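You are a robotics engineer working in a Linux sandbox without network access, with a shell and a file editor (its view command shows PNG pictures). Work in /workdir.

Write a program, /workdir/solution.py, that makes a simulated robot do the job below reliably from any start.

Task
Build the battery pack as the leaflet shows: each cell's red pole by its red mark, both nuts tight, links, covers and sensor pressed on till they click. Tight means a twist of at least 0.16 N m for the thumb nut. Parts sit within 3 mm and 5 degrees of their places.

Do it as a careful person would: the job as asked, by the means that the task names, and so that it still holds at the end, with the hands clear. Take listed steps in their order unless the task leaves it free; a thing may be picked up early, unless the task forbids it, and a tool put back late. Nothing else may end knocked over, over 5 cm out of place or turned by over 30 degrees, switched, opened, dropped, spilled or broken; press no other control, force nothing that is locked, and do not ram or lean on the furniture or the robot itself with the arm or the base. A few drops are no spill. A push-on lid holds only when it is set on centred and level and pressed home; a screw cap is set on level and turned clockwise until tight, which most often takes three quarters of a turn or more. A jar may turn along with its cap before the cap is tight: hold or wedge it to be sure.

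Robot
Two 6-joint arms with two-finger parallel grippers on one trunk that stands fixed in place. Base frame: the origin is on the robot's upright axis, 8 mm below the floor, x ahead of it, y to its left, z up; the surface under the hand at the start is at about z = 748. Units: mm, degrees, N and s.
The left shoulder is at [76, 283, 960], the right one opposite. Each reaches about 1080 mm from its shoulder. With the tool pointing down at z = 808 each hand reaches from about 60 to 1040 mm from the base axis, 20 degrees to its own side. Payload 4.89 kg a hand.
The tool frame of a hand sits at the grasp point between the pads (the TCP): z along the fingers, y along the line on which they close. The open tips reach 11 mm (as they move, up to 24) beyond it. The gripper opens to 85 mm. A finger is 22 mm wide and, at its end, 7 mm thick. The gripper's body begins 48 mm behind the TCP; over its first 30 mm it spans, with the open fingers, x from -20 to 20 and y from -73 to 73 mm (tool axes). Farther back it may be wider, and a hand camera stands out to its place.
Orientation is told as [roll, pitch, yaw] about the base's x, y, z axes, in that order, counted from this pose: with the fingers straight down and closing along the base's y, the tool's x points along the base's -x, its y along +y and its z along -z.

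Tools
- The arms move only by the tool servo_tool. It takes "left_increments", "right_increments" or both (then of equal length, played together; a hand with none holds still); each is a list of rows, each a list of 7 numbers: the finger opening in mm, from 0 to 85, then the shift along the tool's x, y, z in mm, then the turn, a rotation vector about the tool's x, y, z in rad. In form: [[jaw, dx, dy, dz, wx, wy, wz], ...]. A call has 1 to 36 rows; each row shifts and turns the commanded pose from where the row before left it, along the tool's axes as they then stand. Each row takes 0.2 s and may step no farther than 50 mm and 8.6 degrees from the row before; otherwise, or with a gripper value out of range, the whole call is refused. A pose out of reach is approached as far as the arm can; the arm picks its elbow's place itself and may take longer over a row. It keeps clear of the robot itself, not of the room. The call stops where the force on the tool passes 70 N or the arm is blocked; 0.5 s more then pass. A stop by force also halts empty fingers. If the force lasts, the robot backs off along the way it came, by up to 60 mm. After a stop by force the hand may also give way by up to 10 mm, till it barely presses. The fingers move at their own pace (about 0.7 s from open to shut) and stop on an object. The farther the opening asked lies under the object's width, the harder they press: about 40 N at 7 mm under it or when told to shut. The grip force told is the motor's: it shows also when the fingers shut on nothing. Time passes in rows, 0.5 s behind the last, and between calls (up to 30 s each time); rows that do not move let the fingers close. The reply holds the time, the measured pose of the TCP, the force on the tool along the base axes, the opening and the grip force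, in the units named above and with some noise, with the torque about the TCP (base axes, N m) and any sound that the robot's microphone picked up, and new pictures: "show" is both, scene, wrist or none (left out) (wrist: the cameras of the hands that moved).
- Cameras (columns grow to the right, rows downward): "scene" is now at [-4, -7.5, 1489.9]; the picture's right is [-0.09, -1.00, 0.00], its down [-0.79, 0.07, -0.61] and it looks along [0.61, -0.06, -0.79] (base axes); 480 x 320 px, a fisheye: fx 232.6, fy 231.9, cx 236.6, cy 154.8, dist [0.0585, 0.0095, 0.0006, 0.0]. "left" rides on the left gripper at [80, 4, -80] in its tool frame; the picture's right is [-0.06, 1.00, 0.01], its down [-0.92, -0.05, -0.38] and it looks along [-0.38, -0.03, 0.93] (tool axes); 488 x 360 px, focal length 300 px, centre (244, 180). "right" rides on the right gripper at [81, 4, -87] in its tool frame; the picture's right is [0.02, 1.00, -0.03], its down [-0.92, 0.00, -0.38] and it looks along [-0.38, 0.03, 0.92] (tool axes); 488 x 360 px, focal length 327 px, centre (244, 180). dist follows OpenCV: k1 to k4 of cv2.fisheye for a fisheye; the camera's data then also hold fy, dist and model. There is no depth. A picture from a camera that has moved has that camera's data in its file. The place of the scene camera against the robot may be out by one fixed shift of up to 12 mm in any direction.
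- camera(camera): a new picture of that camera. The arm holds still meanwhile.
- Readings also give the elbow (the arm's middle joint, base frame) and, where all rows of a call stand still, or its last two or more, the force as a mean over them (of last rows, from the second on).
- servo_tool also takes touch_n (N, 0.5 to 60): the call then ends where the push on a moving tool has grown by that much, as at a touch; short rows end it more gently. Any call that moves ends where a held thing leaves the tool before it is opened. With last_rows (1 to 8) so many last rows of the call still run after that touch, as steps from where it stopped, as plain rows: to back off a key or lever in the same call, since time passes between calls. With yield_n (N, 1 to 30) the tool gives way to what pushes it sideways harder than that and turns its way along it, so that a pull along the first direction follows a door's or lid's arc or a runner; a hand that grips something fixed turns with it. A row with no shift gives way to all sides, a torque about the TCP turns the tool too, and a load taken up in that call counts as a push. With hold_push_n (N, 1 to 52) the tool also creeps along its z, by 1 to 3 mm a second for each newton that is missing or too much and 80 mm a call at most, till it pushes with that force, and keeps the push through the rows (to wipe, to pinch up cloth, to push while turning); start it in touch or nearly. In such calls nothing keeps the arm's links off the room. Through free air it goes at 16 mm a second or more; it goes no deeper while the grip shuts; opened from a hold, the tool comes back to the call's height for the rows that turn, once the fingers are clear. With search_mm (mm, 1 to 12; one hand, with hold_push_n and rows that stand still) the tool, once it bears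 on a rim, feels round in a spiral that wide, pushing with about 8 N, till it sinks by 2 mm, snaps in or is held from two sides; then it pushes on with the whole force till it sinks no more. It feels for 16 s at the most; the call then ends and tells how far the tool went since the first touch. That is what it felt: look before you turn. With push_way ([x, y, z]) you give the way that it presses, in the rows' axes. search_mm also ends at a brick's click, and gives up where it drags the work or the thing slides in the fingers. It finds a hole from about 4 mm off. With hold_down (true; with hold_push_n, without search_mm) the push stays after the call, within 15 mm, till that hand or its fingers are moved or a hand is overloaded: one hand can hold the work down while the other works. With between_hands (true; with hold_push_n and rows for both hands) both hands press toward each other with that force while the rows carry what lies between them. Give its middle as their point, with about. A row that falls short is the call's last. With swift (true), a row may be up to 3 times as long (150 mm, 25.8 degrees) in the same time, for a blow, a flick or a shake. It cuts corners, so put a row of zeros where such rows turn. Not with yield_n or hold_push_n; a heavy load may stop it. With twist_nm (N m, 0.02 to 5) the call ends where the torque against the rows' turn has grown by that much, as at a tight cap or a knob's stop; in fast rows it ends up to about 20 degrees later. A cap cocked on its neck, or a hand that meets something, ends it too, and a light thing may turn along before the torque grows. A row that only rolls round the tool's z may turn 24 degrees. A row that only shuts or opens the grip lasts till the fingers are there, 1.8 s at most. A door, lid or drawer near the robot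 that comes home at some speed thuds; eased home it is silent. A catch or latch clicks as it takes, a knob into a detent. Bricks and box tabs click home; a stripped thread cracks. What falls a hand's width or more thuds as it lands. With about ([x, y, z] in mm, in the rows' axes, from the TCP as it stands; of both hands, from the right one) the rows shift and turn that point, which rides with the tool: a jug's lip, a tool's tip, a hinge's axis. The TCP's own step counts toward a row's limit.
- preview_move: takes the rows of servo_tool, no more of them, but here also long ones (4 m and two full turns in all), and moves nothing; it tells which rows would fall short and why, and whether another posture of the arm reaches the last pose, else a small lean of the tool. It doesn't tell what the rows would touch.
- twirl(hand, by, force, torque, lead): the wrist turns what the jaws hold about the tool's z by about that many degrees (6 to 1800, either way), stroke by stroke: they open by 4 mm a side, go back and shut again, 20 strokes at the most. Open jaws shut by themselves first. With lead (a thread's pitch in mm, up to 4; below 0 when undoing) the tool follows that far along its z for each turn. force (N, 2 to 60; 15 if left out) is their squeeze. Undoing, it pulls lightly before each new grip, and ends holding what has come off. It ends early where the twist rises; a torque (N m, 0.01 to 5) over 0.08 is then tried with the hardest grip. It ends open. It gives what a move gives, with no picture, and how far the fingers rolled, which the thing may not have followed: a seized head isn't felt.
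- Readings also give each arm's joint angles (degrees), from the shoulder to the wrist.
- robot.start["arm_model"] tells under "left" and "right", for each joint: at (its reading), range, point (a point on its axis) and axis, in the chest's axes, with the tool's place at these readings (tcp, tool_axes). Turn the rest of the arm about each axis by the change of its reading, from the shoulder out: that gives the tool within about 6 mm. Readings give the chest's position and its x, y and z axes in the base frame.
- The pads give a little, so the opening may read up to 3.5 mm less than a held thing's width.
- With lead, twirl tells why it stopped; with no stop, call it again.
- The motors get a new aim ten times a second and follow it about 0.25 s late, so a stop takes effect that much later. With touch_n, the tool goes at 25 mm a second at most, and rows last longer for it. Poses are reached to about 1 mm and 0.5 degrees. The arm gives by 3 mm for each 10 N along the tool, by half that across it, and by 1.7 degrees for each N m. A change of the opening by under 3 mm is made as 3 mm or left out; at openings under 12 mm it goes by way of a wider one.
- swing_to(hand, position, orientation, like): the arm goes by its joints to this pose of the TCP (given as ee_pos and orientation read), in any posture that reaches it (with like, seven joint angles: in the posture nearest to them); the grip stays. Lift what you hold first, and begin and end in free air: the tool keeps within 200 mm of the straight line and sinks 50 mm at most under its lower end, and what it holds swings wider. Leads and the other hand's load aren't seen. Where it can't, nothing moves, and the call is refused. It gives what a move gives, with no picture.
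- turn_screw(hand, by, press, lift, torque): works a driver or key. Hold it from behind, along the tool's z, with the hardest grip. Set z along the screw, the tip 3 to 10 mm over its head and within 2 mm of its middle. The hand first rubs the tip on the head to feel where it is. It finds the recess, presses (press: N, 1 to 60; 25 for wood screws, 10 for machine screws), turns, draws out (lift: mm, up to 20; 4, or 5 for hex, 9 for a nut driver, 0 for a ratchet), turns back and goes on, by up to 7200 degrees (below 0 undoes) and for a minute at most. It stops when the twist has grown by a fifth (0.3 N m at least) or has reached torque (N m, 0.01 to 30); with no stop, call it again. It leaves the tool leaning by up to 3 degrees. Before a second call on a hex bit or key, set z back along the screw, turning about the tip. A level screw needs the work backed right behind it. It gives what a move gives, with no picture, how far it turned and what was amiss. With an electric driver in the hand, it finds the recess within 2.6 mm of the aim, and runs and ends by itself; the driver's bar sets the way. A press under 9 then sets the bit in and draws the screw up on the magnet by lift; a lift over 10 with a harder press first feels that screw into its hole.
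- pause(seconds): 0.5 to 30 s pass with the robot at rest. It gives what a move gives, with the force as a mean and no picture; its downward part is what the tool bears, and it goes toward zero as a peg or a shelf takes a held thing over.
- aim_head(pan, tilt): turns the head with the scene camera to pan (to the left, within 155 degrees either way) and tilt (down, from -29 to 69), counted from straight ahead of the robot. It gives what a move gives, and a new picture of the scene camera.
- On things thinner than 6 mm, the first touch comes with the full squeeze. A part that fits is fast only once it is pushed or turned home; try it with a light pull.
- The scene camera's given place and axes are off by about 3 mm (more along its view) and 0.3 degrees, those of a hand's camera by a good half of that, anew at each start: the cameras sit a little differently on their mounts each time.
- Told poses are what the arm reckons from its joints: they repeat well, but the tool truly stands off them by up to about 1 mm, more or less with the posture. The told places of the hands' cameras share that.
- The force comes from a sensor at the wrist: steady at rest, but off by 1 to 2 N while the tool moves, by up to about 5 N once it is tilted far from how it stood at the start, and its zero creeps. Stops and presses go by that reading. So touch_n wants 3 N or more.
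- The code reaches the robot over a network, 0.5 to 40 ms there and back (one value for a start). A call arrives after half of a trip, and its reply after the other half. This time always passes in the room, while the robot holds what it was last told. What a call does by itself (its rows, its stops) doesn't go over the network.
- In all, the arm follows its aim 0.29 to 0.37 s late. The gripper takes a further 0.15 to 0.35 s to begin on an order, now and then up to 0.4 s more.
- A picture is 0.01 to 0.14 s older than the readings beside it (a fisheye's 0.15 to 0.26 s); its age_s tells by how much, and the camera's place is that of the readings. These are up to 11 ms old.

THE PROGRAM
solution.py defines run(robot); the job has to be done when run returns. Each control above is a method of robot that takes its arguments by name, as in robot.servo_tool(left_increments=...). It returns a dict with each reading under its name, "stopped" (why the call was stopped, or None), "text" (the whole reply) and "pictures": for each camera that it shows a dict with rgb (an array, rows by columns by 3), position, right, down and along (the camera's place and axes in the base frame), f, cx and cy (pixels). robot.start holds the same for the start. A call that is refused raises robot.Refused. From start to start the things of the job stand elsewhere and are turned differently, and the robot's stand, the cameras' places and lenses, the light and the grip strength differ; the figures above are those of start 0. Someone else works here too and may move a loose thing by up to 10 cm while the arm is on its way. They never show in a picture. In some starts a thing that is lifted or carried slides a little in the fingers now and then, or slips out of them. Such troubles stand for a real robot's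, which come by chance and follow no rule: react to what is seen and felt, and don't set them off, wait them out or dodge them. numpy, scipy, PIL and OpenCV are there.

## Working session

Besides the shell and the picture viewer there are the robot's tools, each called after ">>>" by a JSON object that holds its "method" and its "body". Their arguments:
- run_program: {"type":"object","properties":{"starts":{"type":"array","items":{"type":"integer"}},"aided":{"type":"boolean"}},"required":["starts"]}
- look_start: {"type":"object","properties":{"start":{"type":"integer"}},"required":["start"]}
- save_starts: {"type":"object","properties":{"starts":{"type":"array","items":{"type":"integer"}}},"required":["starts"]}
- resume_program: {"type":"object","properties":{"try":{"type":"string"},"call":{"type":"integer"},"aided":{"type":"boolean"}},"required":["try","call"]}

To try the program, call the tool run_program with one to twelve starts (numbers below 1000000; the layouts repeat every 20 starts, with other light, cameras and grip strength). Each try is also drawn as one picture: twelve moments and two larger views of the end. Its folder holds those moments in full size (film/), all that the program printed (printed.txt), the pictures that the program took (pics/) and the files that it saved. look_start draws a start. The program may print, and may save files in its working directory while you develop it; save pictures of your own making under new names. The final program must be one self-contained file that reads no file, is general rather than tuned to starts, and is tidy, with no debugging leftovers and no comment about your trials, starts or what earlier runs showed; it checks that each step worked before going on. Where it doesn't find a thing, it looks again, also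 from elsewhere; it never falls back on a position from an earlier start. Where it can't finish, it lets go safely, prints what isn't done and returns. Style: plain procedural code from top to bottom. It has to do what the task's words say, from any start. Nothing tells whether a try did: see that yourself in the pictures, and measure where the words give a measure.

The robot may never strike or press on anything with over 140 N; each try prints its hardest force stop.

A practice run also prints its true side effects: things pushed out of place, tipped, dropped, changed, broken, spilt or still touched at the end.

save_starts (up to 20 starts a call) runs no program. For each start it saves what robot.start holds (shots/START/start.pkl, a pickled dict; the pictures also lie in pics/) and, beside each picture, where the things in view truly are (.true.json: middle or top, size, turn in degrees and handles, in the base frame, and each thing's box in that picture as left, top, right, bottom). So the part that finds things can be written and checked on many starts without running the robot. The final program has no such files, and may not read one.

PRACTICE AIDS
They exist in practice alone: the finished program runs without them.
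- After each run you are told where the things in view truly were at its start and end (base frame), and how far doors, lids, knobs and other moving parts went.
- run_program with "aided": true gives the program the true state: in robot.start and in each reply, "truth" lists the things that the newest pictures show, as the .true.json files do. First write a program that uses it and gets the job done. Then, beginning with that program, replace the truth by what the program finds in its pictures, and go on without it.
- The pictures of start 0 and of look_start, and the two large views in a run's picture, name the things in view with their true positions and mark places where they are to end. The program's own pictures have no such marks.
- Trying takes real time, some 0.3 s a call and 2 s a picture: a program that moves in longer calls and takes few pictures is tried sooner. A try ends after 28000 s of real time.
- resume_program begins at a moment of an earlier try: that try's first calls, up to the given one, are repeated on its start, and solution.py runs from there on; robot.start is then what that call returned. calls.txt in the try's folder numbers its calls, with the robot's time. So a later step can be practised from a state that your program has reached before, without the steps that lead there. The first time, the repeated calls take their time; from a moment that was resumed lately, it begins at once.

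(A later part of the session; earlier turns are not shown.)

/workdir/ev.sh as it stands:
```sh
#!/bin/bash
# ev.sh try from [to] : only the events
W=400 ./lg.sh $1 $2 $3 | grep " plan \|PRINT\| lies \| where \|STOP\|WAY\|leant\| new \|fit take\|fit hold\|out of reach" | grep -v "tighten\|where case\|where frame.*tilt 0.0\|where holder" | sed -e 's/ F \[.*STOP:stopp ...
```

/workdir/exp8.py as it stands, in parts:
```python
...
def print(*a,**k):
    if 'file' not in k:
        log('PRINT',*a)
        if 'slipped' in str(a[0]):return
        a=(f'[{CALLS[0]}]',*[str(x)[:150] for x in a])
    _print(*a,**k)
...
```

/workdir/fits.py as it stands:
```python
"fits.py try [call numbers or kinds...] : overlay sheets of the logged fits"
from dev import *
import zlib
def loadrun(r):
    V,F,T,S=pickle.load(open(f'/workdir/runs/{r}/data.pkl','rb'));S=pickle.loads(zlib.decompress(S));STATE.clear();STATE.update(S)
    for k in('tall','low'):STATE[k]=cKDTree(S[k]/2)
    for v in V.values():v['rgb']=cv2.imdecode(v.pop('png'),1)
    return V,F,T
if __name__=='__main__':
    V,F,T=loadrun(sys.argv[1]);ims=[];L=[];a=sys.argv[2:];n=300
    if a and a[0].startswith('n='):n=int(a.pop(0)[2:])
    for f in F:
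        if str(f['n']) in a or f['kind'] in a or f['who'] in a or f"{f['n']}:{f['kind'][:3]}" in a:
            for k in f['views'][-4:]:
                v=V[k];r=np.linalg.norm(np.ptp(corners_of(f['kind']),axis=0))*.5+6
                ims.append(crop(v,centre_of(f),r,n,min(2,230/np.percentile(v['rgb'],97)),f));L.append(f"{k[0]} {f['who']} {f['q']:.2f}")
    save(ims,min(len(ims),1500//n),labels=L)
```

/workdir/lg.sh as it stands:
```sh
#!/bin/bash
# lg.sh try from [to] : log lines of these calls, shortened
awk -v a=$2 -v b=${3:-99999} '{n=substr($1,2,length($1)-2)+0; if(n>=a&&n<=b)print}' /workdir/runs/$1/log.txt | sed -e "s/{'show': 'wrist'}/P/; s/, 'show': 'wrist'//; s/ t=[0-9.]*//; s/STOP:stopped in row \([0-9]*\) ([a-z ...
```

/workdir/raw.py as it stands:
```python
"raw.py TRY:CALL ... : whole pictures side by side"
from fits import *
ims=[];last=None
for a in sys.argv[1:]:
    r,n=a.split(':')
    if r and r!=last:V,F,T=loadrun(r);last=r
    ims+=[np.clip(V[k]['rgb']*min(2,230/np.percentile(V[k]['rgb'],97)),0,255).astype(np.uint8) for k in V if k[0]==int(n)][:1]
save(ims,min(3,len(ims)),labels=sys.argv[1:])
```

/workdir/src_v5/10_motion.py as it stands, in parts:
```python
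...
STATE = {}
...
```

```bash
cd /workdir; W=170 ./lg.sh 038_start159 61 89 | grep -v "look_round\|snapshot"; echo; W=170 ./lg.sh 037_start125 107 113;  W=170 ./lg.sh 037_start121 99 105| grep -v "look_round\|snapshot"; python - <<'EOF'
from fits import *
for r in('038_start159','037_start125','037_start121'):
    V,F,T=loadrun(r);print(r,STATE['table'],STATE['scale'],[(n,x['centre'],x['tilt']) for n,t in T for x in t if x['name']=='heat barrier' and x['centre'][2]<750][:12:2])
EOF
python fits.py 038_start159 62 63 74 75 201
```

```text
[61] where case on_edge 0.87 moved [ 0.26 0.39 -0.19] at [502.89 -95.11 735.44] yaw -149.1 tilt 0.0
[61] TIGHTWAY left room 89 -3 -3 [619.83 68.37 779.11]
[62] travel>travel>follow l 36 [608.4,51.9,793.4] F [-0.7,-2.8,-1.1] T [0.24,-0.02,-0.05] w 73.3 0.2 
[63] travel>travel>follow l 10 P [619.6,68.0,779.3] F [-0.6,-2.8,-1.5] T [0.16,0.02,-0.05] w 73.3 0.1 
[63] fit take barrier on_edge 0.56 moved [-0.62 -0.03 -0.02] [0. 0. 0.03] at [589.91 -3.17 750.55] yaw -108.0 tilt 100.6
[64] carry>take l 9 {'touch_n': 4} [613.1,51.6,761.3] F [-0.9,-3.2,-1.3] T [0.24,-0.02,-0.04] w 73.3 0.0 
[65] take>set_jaws l 2 [613.4,51.9,761.5] F [-0.7,-2.6,-0.9] T [0.19,0.0,-0.04] w 45.9 0.0 
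[65] PRINT barrier: the fingers stand 45.9 mm apart,which does not fit the part
[66] build>free_hands l 4 [613.4,51.8,761.5] F [-0.6,-2.9,-1.1] T [0.21,0.01,-0.06] w 45.9 0.0 
[67] build>free_hands l 36 {'touch_n': 3} [613.6,51.9,761.3] F [-0.8,-2.1,0.1] T [0.13,0.02,-0.06] w 45.9 0.1 TOUCH 2
[68] let_go>set_jaws l 2 [612.6,51.7,761.5] F [-0.3,-2.7,-1.8] T [0.13,0.06,-0.07] w 65.1 0.0 
[69] free_hands>let_go l 7 P [626.8,87.1,800.9] F [-0.5,-2.8,-1.5] T [0.17,0.03,-0.07] w 65.1 0.0 
[71] lies barrier on_edge 0.80 lead 0.27 at [623.7 45.27 739.52] z axis [-0.46 -0.87 0.18]
[71] plan barrier left lean 45 fuss 0 cost 259 case [529.08 -79.45 806.07]
[73] where case on_edge 0.83 moved [-0.26 -0.31 -0.07] at [502.63 -95.41 735.37] yaw -149.2 tilt 0.0
[74] travel>travel>follow l 36 [597.7,19.7,818.7] F [-0.7,-2.7,-1.1] T [0.27,-0.03,-0.07] w 73.3 0.1 
[75] travel>travel>follow l 18 P [631.1,60.2,779.2] F [-0.9,-3.5,-0.9] T [0.28,-0.03,-0.09] w 73.3 0.1 
[75] fit take barrier on_edge 0.62 moved [-0.6 -0.29 -0.01] [ 0. 0. -0.09] at [623.15 44.96 739.51] yaw -112.2 tilt 79.5
[76] carry>take l 9 {'touch_n': 4} [622.7,44.8,761.5] F [-0.5,-3.3,-1.1] T [0.25,0.04,-0.11] w 73.3 0.0 
[77] take>set_jaws l 2 [622.8,44.8,762.0] F [-0.7,-3.5,0.3] T [0.21,0.01,-0.11] w 45.1 0.2 
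[77] PRINT barrier: the fingers stand 45.1 mm apart,which does not fit the part
[78] build>free_hands l 4 [622.8,44.8,762.0] F [-1.0,-3.5,0.4] T [0.22,-0.03,-0.08] w 45.1 0.0 
[79] build>free_hands l 36 {'touch_n': 3} [622.9,45.0,762.0] F [-0.1,-3.2,0.2] T [0.25,-0.02,-0.09] w 45.1 0.8 TOUCH 2
[80] let_go>set_jaws l 2 [622.9,44.9,762.0] F [-0.6,-3.2,-1.0] T [0.25,0.03,-0.1] w 65.1 0.0 
[81] free_hands>let_go l 7 P [639.8,79.3,800.8] F [-0.6,-3.3,-1.4] T [0.23,0.03,-0.13] w 65.1 0.0 
[83] lies barrier on_edge 0.71 lead 0.14 at [629.05 41.17 739.56] z axis [-0.53 -0.82 0.19]
[85] lies barrier on_edge 0.68 lead 0.17 at [596.67 -9.21 751.33] z axis [ 0.53 0.83 -0.19]
[85] plan barrier left lean 11 fuss 0 cost 282 table [378.36 -19.59 737.1 ]
[86] travel>travel>follow l 17 P [617.2,22.2,785.0] F [-0.8,-1.1,0.1] T [0.17,-0.11,0.01] w 77.3 0.0 
[86] fit take barrier on_edge 0.42 moved [-0.23 -0.52 -0.01] [0. 0. 0.05] at [596.46 -9.75 751.32] yaw -124.5 tilt 101.0
[87] carry>take l 8 {'touch_n': 4} [614.9,18.0,762.3] F [-0.6,-1.1,0.6] T [0.17,-0.07,0.0] w 77.3 0.1 
[88] take>set_jaws l 2 [615.7,17.8,765.6] F [-1.1,-1.6,7.4] T [0.29,-0.18,-0.01] w 50.0 1.8 
[88] PRINT barrier: the fingers stand 50.0 mm apart,which does not fit the part
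[89] build>free_hands l 4 [615.7,17.9,765.6] F [-1.1,-1.7,7.2] T [0.32,-0.19,-0.01] w 50.0 2.2 

[107] look_round>look_from>follow r 34 P [285.4,63.4,837.7] F [-0.1,0.3,0.5] T [-0.05,-0.04,0.01] w 85.2 0.0 
[107] lies barrier on_edge 0.79 lead 0.59 at [251.89 66.97 731.77] z axis [ 0.85 -0.52 0. ]
[107] plan barrier right lean 56 fuss 0 cost 47 case [612.5 44.76 739.39]
[108] look_round>look_from>follow r 17 P [612.4,31.3,909.2] F [0.2,0.2,-0.2] T [-0.06,0.03,-0.02] w 85.2 0.1 
[109] look_round>look_from>follow r 35 P [612.8,58.2,909.7] F [-0.2,-0.1,0.0] T [0.01,-0.03,-0.01] w 85.2 0.0 
[109] where case on_edge 0.87 moved [-0.51 0.08 -0.12] at [611.99 44.84 729.85] yaw -86.1 tilt 0.0
[110] travel>travel>follow r 20 P [324.5,24.0,768.3] F [4.2,-0.1,-0.4] T [-0.02,0.31,0.22] w 64.4 0.1 
[110] fit take barrier on_edge 0.60 moved [-0.75 0.39 0.01] [-0. 0. 0.] at [251.14 67.36 731.78] yaw -31.3 tilt 90.0
[111] carry>take r 19 {'touch_n': 4} [301.6,36.8,749.0] F [4.6,-0.9,0.8] T [0.05,0.28,0.13] w 64.4 0.7 
[112] take>set_jaws r 2 [301.9,36.6,750.0] F [4.2,-3.0,6.6] T [0.09,0.24,0.1] w 57.6 50.7 
[113] carry>lift r 9 {'touch_n': 9} [301.6,37.3,778.4] F [3.8,0.0,-1.0] T [0.0,0.32,0.19] w 57.6 50.6 
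[99] lies barrier on_edge 0.77 lead 0.36 at [694.73 218. 732.66] z axis [ 0.01 -1. 0. ]
[99] plan barrier left lean 0 fuss 0 cost 194 table [521.19 -93.78 731.75]
[100] travel>travel>follow l 31 P [694.8,188.0,773.8] F [-0.3,0.5,1.2] T [-0.08,-0.02,0.01] w 63.2 0.0 
[100] fit take barrier on_edge 0.69 moved [ 0.04 0.62 -0.01] [ 0. -0. 0.02] at [694.76 218.62 732.65] yaw -89.5 tilt 90.0
[101] carry>take l 15 {'touch_n': 4} [694.6,188.0,749.5] F [-0.1,0.1,1.0] T [-0.01,0.02,0.02] w 63.2 0.0 
[102] take>set_jaws l 2 [695.2,188.0,750.4] F [-1.2,0.7,5.7] T [-0.06,0.0,0.0] w 56.6 90.7 
[103] carry>lift l 8 {'touch_n': 9} [694.9,187.9,778.4] F [-0.3,0.0,0.5] T [-0.01,-0.02,-0.01] w 56.6 90.8 
[104] travel>travel>follow l 29 P [500.1,-115.8,780.5] F [-0.3,0.0,1.2] T [-0.01,-0.02,0.02] w 56.6 91.0 
[104] fit hold barrier on_edge 0.42 moved [-0.01 -0.17 0.27 0.01 -0.05 -0.04] at [521.69 -94.2 762.35]
[105] carry>set_down l 8 {'touch_n': 4} [499.7,-115.5,756.9] F [-0.5,0.0,1.0] T [-0.01,-0.04,0.03] w 56.6 90.7 
038_start159 735.5492482157522 0.9715383771737628 [(49, [603.0, 25.0, 743.0], 78), (51, [603.0, 25.0, 743.0], 78), (53, [603.0, 25.0, 743.0], 78), (55, [603.0, 25.0, 743.0], 78), (57, [603.0, 25.0, 743.0], 78), (59, [603.0, 25.0, 743.0], 78)]
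037_start125 730.0228944033728 0.9711117382624954 [(64, [279.0, 51.0, 733.0], 98), (66, [279.0, 51.0, 732.0], 90), (68, [279.0, 51.0, 732.0], 90), (70, [279.0, 51.0, 732.0], 90), (72, [279.0, 51.0, 732.0], 90), (74, [279.0, 51.0, 732.0], 90)]
037_start121 730.223270031373 0.9514718683323581 [(88, [695.0, 188.0, 732.0], 90), (90, [695.0, 188.0, 732.0], 90), (92, [695.0, 188.0, 732.0], 90), (94, [695.0, 188.0, 732.0], 90), (96, [695.0, 188.0, 732.0], 90), (98, [695.0, 188.0, 732.0], 90)]
```

View /workdir/v/a.jpg

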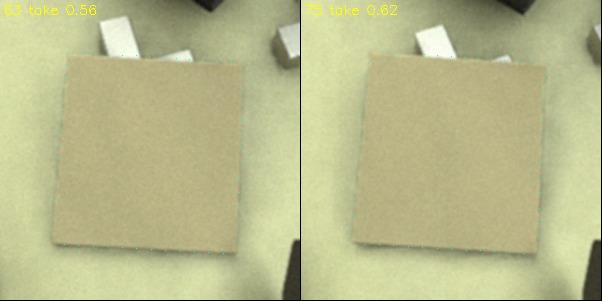

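```bash
cd /workdir && for r in runs/038*; do echo $r $(grep -c DROP $r/log.txt) $(grep -c "left the tool" $r/log.txt) $(grep -c leant $r/log.txt); done; ./ev.sh 038_start152 105 200 | cut -c1-110 | grep -v "fit take"; echo;  ./ev.sh 038_start148 50 166 | cut -c1-110 | uniq; python raw.py 038_start152:118 :121 :144 :155 :165 038_start148:79 :103 :147 :165
```

```text
runs/038_start140 6 0 0
runs/038_start143 9 1 0
runs/038_start148 2 0 0
runs/038_start149 8 0 0
runs/038_start152 12 2 0
runs/038_start155 2 0 3
runs/038_start159 1 3 0
[110] PRINT DROP barrier [-305. 96. 192.]
[110] PRINT barrier: it has slipped out of the fingers
[117] new barrier [812 328 739]2.57
[119] lies barrier 0.89 lead 0.29 at [805.19 358.74 733.17] z axis [ 0.18 -0.98 0.13]
[119] plan barrier left lean 7 fuss 0 cost 316 table [557.37 -19.54 732.9 ]
[123] PRINT barrier: the fingers stand 48.4 mm apart,which does not fit the part
[129] lies barrier 0.90 lead 0.36 at [799.38 357.81 733.24] z axis [ 0.17 -0.98 0.13]
[129] plan barrier left lean 3 fuss 17 cost 333 table [602.63 -64.8 732.9 ]
[134] travel>travel>follow l 36 [787.7,281.8,872.3] STOP 9 (left hand): the held thing left the tool; the comm
[134] PRINT barrier: it has slipped out of the fingers
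[141] new barrier [796 327 738]2.61
[143] lies barrier 0.91 lead 0.24 at [791.95 357.95 733.11] z axis [ 0.1 -0.99 0.13]
[143] plan barrier left lean 7 fuss 0 cost 323 table [557.37 -19.54 732.9 ]
[146] PRINT barrier: the fingers stand 48.4 mm apart,which does not fit the part
[152] lies barrier 0.90 lead 0.15 at [801.24 358.39 732.64] z axis [ 0.09 -0.99 0.13]
[154] lies barrier 0.84 lead 0.34 at [801.4 358.43 733.89] z axis [ 0.08 -0.99 0.11]
[154] plan barrier left lean 6 fuss 7 cost 330 table [602.63 -64.8 732.9 ]
[157] PRINT barrier: the fingers stand 50.8 mm apart,which does not fit the part
[164] lies barrier 0.88 lead 0.23 at [811.23 359.46 732.62] z axis [ 0.1 -0.98 0.14]
[164] plan barrier left lean 2 fuss 17 cost 333 table [557.37 -19.54 732.9 ]
[167] take>set_jaws l 2 [817.0,311.9,762.0] STOP 1 (left hand): the held thing left the tool; the commanded po
[167] PRINT barrier: the fingers stand 48.0 mm apart,which does not fit the part
[173] lies barrier 0.88 lead 0.06 at [810.88 360.19 732.81] z axis [ 0.07 -0.99 0.13]
[175] lies barrier 0.80 lead 0.25 at [811.17 360.23 733.32] z axis [ 0.07 -0.99 0.12]
[175] plan barrier left lean 23 fuss 30 cost 346 table [557.37 -19.54 732.9 ]
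[179] TIGHTWAY left room 2 2 30 [813.34 330.01 787.86]
[180] fit hold barrier 0.82 at [557.14 -20.14 762.54]
[186] where barrier 0.85 at [558.24 -19.58 733.62] yaw -71.0 tilt 89.8
[186] plan barrier right lean 39 fuss 0 cost 184 case [725.31 -93.89 805.07]
[190] PRINT barrier: it is not where it was
[192] where barrier 0.00 at [558.24 -19.58 733.62] yaw -71.0 tilt 89.8
[192] lies barrier 0.73 lead 0.23 at [ 563.94 -114.6 733.63] z axis [ 0.72 -0.7 0. ]
[194] where barrier 0.00 at [558.24 -19.58 733.62] yaw -71.0 tilt 89.8
[194] lies barrier 0.80 lead 0.46 at [ 609.57 -158.95 732.59] z axis [-0.72 0.7 0. ]
[194] plan barrier right lean 56 fuss 0 cost 173 case [724.3 -94.13 740.08]

[51] fit hold barrier 0.41 at [849.54 51.98 798.04]
[60] where barrier 0.77 at [ 766.18 -205.45 736.45] yaw 94.8 tilt 0.4
[60] plan barrier right lean 10 fuss 17 cost 18 case [846.95 82.61 742.79]
[63] fit take barrier 0.54 at [ 765.93 -205.22 736.44] yaw 95.0 tilt 0.4
[69] PRINT DROP barrier [-233. 115. 192.]
[69] PRINT barrier: it has slipped out of the fingers
[76] new barrier [ 593 -135 738]2.02 [846 26 817]1.11
[78] lies barrier 0.73 lead 0.35 at [ 608.17 -160.98 737.43] z axis [-0.54 0.84 -0.05]
[78] plan barrier right lean 3 fuss 7 cost 192 table [680. 13.03 734.92]
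[79] fit take barrier 0.57 at [ 608.53 -161.09 737.41] yaw -72.0 tilt 92.9
[81] PRINT barrier: the fingers stand 47.5 mm apart,which does not fit the part
[87] lies barrier 0.70 lead 0.34 at [ 598.04 -167.2 736.19] z axis [-0.5 0.87 0. ]
[87] plan barrier right lean 0 fuss 7 cost 193 table [680. 13.03 734.92]
[88] fit take barrier 0.46 at [ 598.14 -167.67 736.18] yaw 119.8 tilt 90.0
[92] fit hold barrier 0.77 at [680.12 12.51 762.28]
[98] where barrier 0.58 at [680.92 12.8 737.64] yaw 83.0 tilt 91.9
[98] lies barrier 0.80 lead 0.45 at [680.91 -50.47 736.81] z axis [0. 1. 0.]
[98] plan barrier left lean 45 fuss 0 cost 62 case [847.55 82.78 742.97]
[103] fit take barrier 0.00 at [680.91 -50.47 736.81] yaw 90.0 tilt 90.0
[103] PRINT barrier: it is not where it was
[106] where barrier 0.00 at [680.91 -50.47 736.81] yaw 90.0 tilt 90.0
[106] lies barrier 0.77 lead 0.16 at [650.32 -68.36 737.24] z axis [ 0.02 -1. -0.01]
[108] where barrier 0.00 at [680.91 -50.47 736.81] yaw 90.0 tilt 90.0
[108] lies barrier 0.79 lead 0.41 at [ 652.12 -130.78 735.2 ] z axis [-0.03 1. 0. ]
[108] plan barrier right lean 45 fuss 0 cost 48 case [847.25 82.53 742.97]
[112] fit take barrier 0.64 at [ 651.45 -131.46 735.19] yaw 91.5 tilt 90.0
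[116] fit hold barrier 0.40 at [847.42 83.02 796.95]
[122] where barrier 0.61 at [ 769.86 -249.52 736.71] yaw 94.8 tilt 0.3
[122] plan barrier right lean 10 fuss 17 cost 24 case [844.77 113.76 742.79]
[125] fit take barrier 0.61 at [ 769.62 -249.26 736.71] yaw 95.0 tilt 0.3
[131] PRINT DROP barrier [-111. 69. 193.]
[131] PRINT barrier: it has slipped out of the fingers
[137] new barrier [851 77 778]1.31
[139] lies barrier 0.58 lead 0.25 at [842.77 105.62 763.93] z axis [ 0.11 -0.93 0.36]
[141] lies barrier 0.49 lead 0.14 at [870.65 76.43 768.13] z axis [-1. -0.09 0. ]
[146] new barrier [ 552 -254 764]1.58 [ 563 -357 769]1.40 [1056 -40 738]1.38 [702 101 763]0.70
[146] plan barrier right lean 10 fuss 10 cost 356 table [680. 13.03 734.92]
[146] TIGHTWAY right room 155 3 3 [839.16 73.65 814.5 ]
[147] fit take barrier 0.00 at [870.65 76.43 768.13] yaw -175.0 tilt 90.0
[147] PRINT barrier: it is not where it was
[150] where barrier 0.16 at [870.29 78.04 771.08] yaw 5.0 tilt 90.1
[150] lies barrier 0.26 lead 0.03 at [856.18 69.13 733.81] z axis [0. 0. 1.]
[153] where barrier 0.13 at [870.36 78.29 774.26] yaw 4.9 tilt 90.2
[153] lies barrier 0.34 lead 0.09 at [838.28 105.58 763.91] z axis [ 0.23 -0.94 0.27]
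[157] new barrier [1054 -37 741]1.50 [847 58 802]1.40 [656 147 765]0.82 [710 105 759]0.70
[162] lies barrier 0.76 lead 0.19 at [1053.16 -6.21 735.96] z axis [ 0.12 -0.99 0. ]
[166] lies barrier 0.76 lead 0.32 at [1053.15 -6.49 735.78] z axis [ 0.12 -0.99 0. ]
[166] plan barrier right lean 30 fuss 37 cost 2127 table [0. 0. 0.]
[166] PRINT barrier: no hand gets at it
```

View /workdir/v/a.jpg

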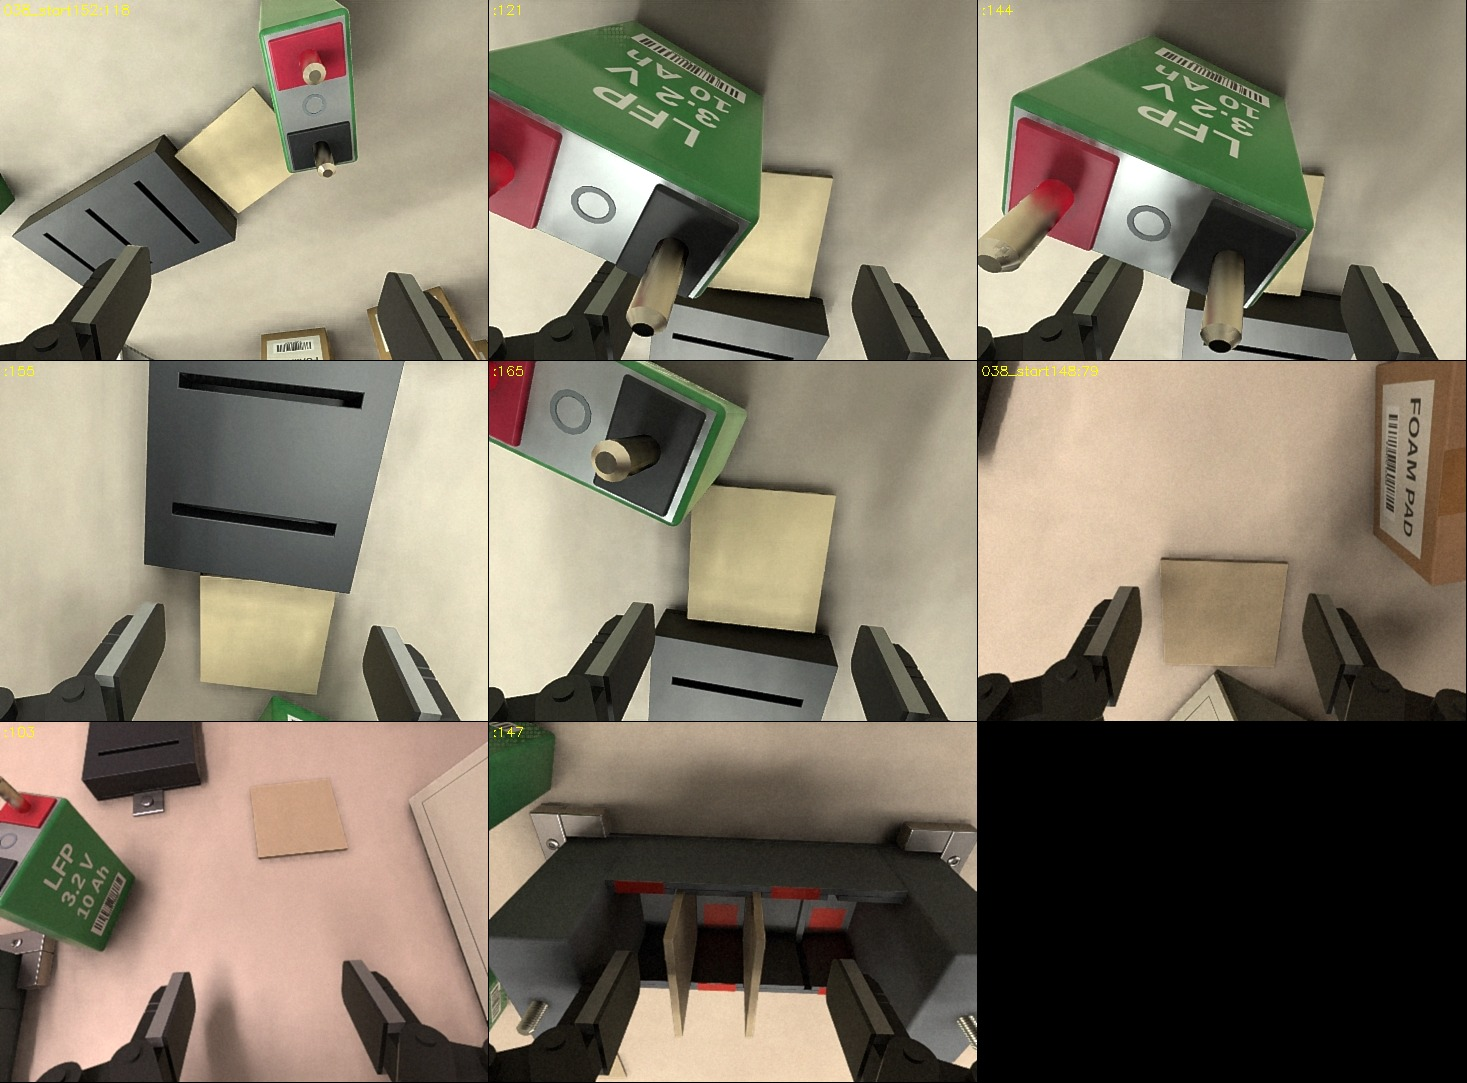

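```bash
cd /workdir && ./ev.sh 038_start140 505 520 | cut -c1-110 | uniq; ./ev.sh 038_start140 625 716 | cut -c1-140 | uniq; echo; ./ev.sh 038_start152 425 484 | cut -c1-120 | uniq;  python raw.py 038_start140:516 :517 :651 :652 :658 :660 038_start152:466 :467 :471
```

```text
[506] PRINT DROP sensor [ 18. -8. 174.]
[506] PRINT sensor: it has slipped out of the fingers
[512] new sensor [689 -62 839]2.78 [734 -75 764]0.67
[515] lies sensor 0.85 lead 0.03 at [688.28 -50.75 839.06] z axis [ 0.05 -1. 0. ]
[517] lies sensor 0.82 lead 0.24 at [688.25 -50.91 839.04] z axis [ 0.05 -1. 0. ]
[517] plan sensor right lean 0 fuss 0 cost 1217 table [0. 0. 0.]
[517] PRINT sensor: no hand gets at it
[520] where sensor 0.85 at [688.27 -50.86 839.11] yaw 2.6 tilt 90.0
[520] plan sensor right lean 0 fuss 0 cost 1217 table [0. 0. 0.]
[520] PRINT sensor: no hand gets at it
[626] lies black cover 0.26 lead 0.10 at [ 670.99 -233.12 753.91] z axis [-0.98 0.16 0.11]
[628] lies black cover 0.56 lead 0.31 at [1007.9 -183.26 751.47] z axis [0.8 0.15 0.58]
[631] lies black cover 0.00 lead 0.04 at [1001.06 -176.13 758.51] z axis [0.71 0.13 0.69]
[652] new black cover [ 721 -358 755]1.32 [ 694 -320 752]1.29 [ 668 -361 758]1.23 [ 716 -228 752]1.04
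[652] plan black cover right lean 41 fuss 10 cost 2068 table [0. 0. 0.]
[652] PRINT black cover: no hand gets at it
[654] where black cover 0.34 at [ 669.51 -367.31 746.24] yaw 120.0 tilt 36.5
[654] lies black cover 0.30 lead 0.38 at [ 662.37 -356.15 755.35] z axis [ 0.89 -0.46 -0. ]
[656] where black cover 0.31 at [ 669.47 -366.89 746.21] yaw 119.5 tilt 32.6
[656] lies black cover 0.33 lead 0.10 at [ 672.4 -365.54 745.97] z axis [-0.46 0.36 0.81]
[660] new black cover [ 722 -358 756]1.33 [ 660 -233 756]1.18 [ 716 -228 755]1.09 [ 692 -297 749]0.91
[663] lies black cover 0.27 lead 0.20 at [ 732.86 -357.61 753.06] z axis [-0.99 -0.11 0.03]
[665] lies black cover 0.31 lead 0.00 at [ 725.46 -362.04 745.21] z axis [-0.05 0.43 0.9 ]
[667] lies black cover 0.29 lead 0.05 at [ 663.98 -231.99 745.58] z axis [-0.54 0.09 0.84]
[670] lies black cover 0.31 lead 0.26 at [ 662.17 -230.64 744.06] z axis [-0.28 0.01 0.96]
[672] lies black cover 0.20 lead 0.02 at [ 715.03 -228.27 762.61] z axis [-0. 0. -1.]
[674] lies black cover 0.32 lead 0.12 at [ 716.24 -226.23 744.06] z axis [0. 0. 1.]
[678] new black cover [ 724 -358 756]1.22 [824 -75 763]1.17 [ 660 -232 758]1.13 [821 -75 775]1.06
[681] lies black cover 0.00 lead 0.11 at [836.23 -53.88 752.13] z axis [ 0.07 -1. 0. ]
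[703] new black cover [ 722 -358 755]1.33 [ 672 -361 757]1.27 [ 693 -318 752]1.26 [ 717 -228 752]1.03
[705] lies black cover 0.37 lead 0.10 at [ 671.55 -365.62 745.68] z axis [-0.34 0.4 0.85]
[709] lies black cover 0.22 lead 0.28 at [ 678.73 -356.81 755.84] z axis [-0.84 -0.51 -0.17]
[713] lies black cover 0.35 lead 0.09 at [ 700.42 -313.88 744.86] z axis [-0.83 -0.07 0.56]
[716] lies black cover 0.29 lead 0.32 at [ 698.93 -288.6 744.61] z axis [-0.82 -0.06 0.57]
[716] PRINT black cover: it is not to be seen

[429] PRINT DROP nut [191. 114. 98.]
[429] PRINT nut: it has slipped out of the fingers
[436] new nut [ 763 -197 738]1.68
[439] lies nut 0.44 lead 0.10 at [ 762.66 -197.1 726.2 ] z axis [0. 0. 1.]
[442] lies nut 0.45 lead 0.09 at [ 762.41 -197.19 726.24] z axis [0. 0. 1.]
[446] new nut [ 763 -198 740]1.38 [1175 -87 765]0.68
[446] PRINT nut: no camera gets a view of the place
[448] lies nut 0.00 lead 0.05 at [ 843. -249.5 731.28] z axis [0. 0. 1.]
[453] new nut [ 763 -197 738]1.68
[455] lies nut 0.47 lead 0.13 at [ 762.45 -197.12 726.31] z axis [0. 0. 1.]
[457] lies nut 0.46 lead 0.12 at [ 762.09 -197.08 726.26] z axis [0. 0. 1.]
[461] new nut [704 50 796]1.16 [1184 -88 766]0.70
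[464] lies nut 0.79 lead 0.27 at [715.65 12.33 830.1 ] z axis [ 0.6 0.68 -0.43]
[466] lies nut 0.73 lead 0.22 at [721.86 18.77 817.29] z axis [-0.04 -0.03 1. ]
[466] plan nut left lean 3 fuss 0 cost 5 frame [ 725.63 -142.56 816.35]
[469] fit take nut 0.88 at [721.76 18.95 817.29] yaw -51.8 tilt 2.6
[474] PRINT nut: it does not come free
[476] where nut 0.93 at [721.85 18.9 817.01] yaw -51.6 tilt 2.5
[476] plan nut left lean 2 fuss 0 cost 55 frame [ 726.4 -142.44 817.16]
[479] fit take nut 0.91 at [721.73 18.35 817.02] yaw -51.6 tilt 2.5
[484] PRINT nut: it does not come free
```

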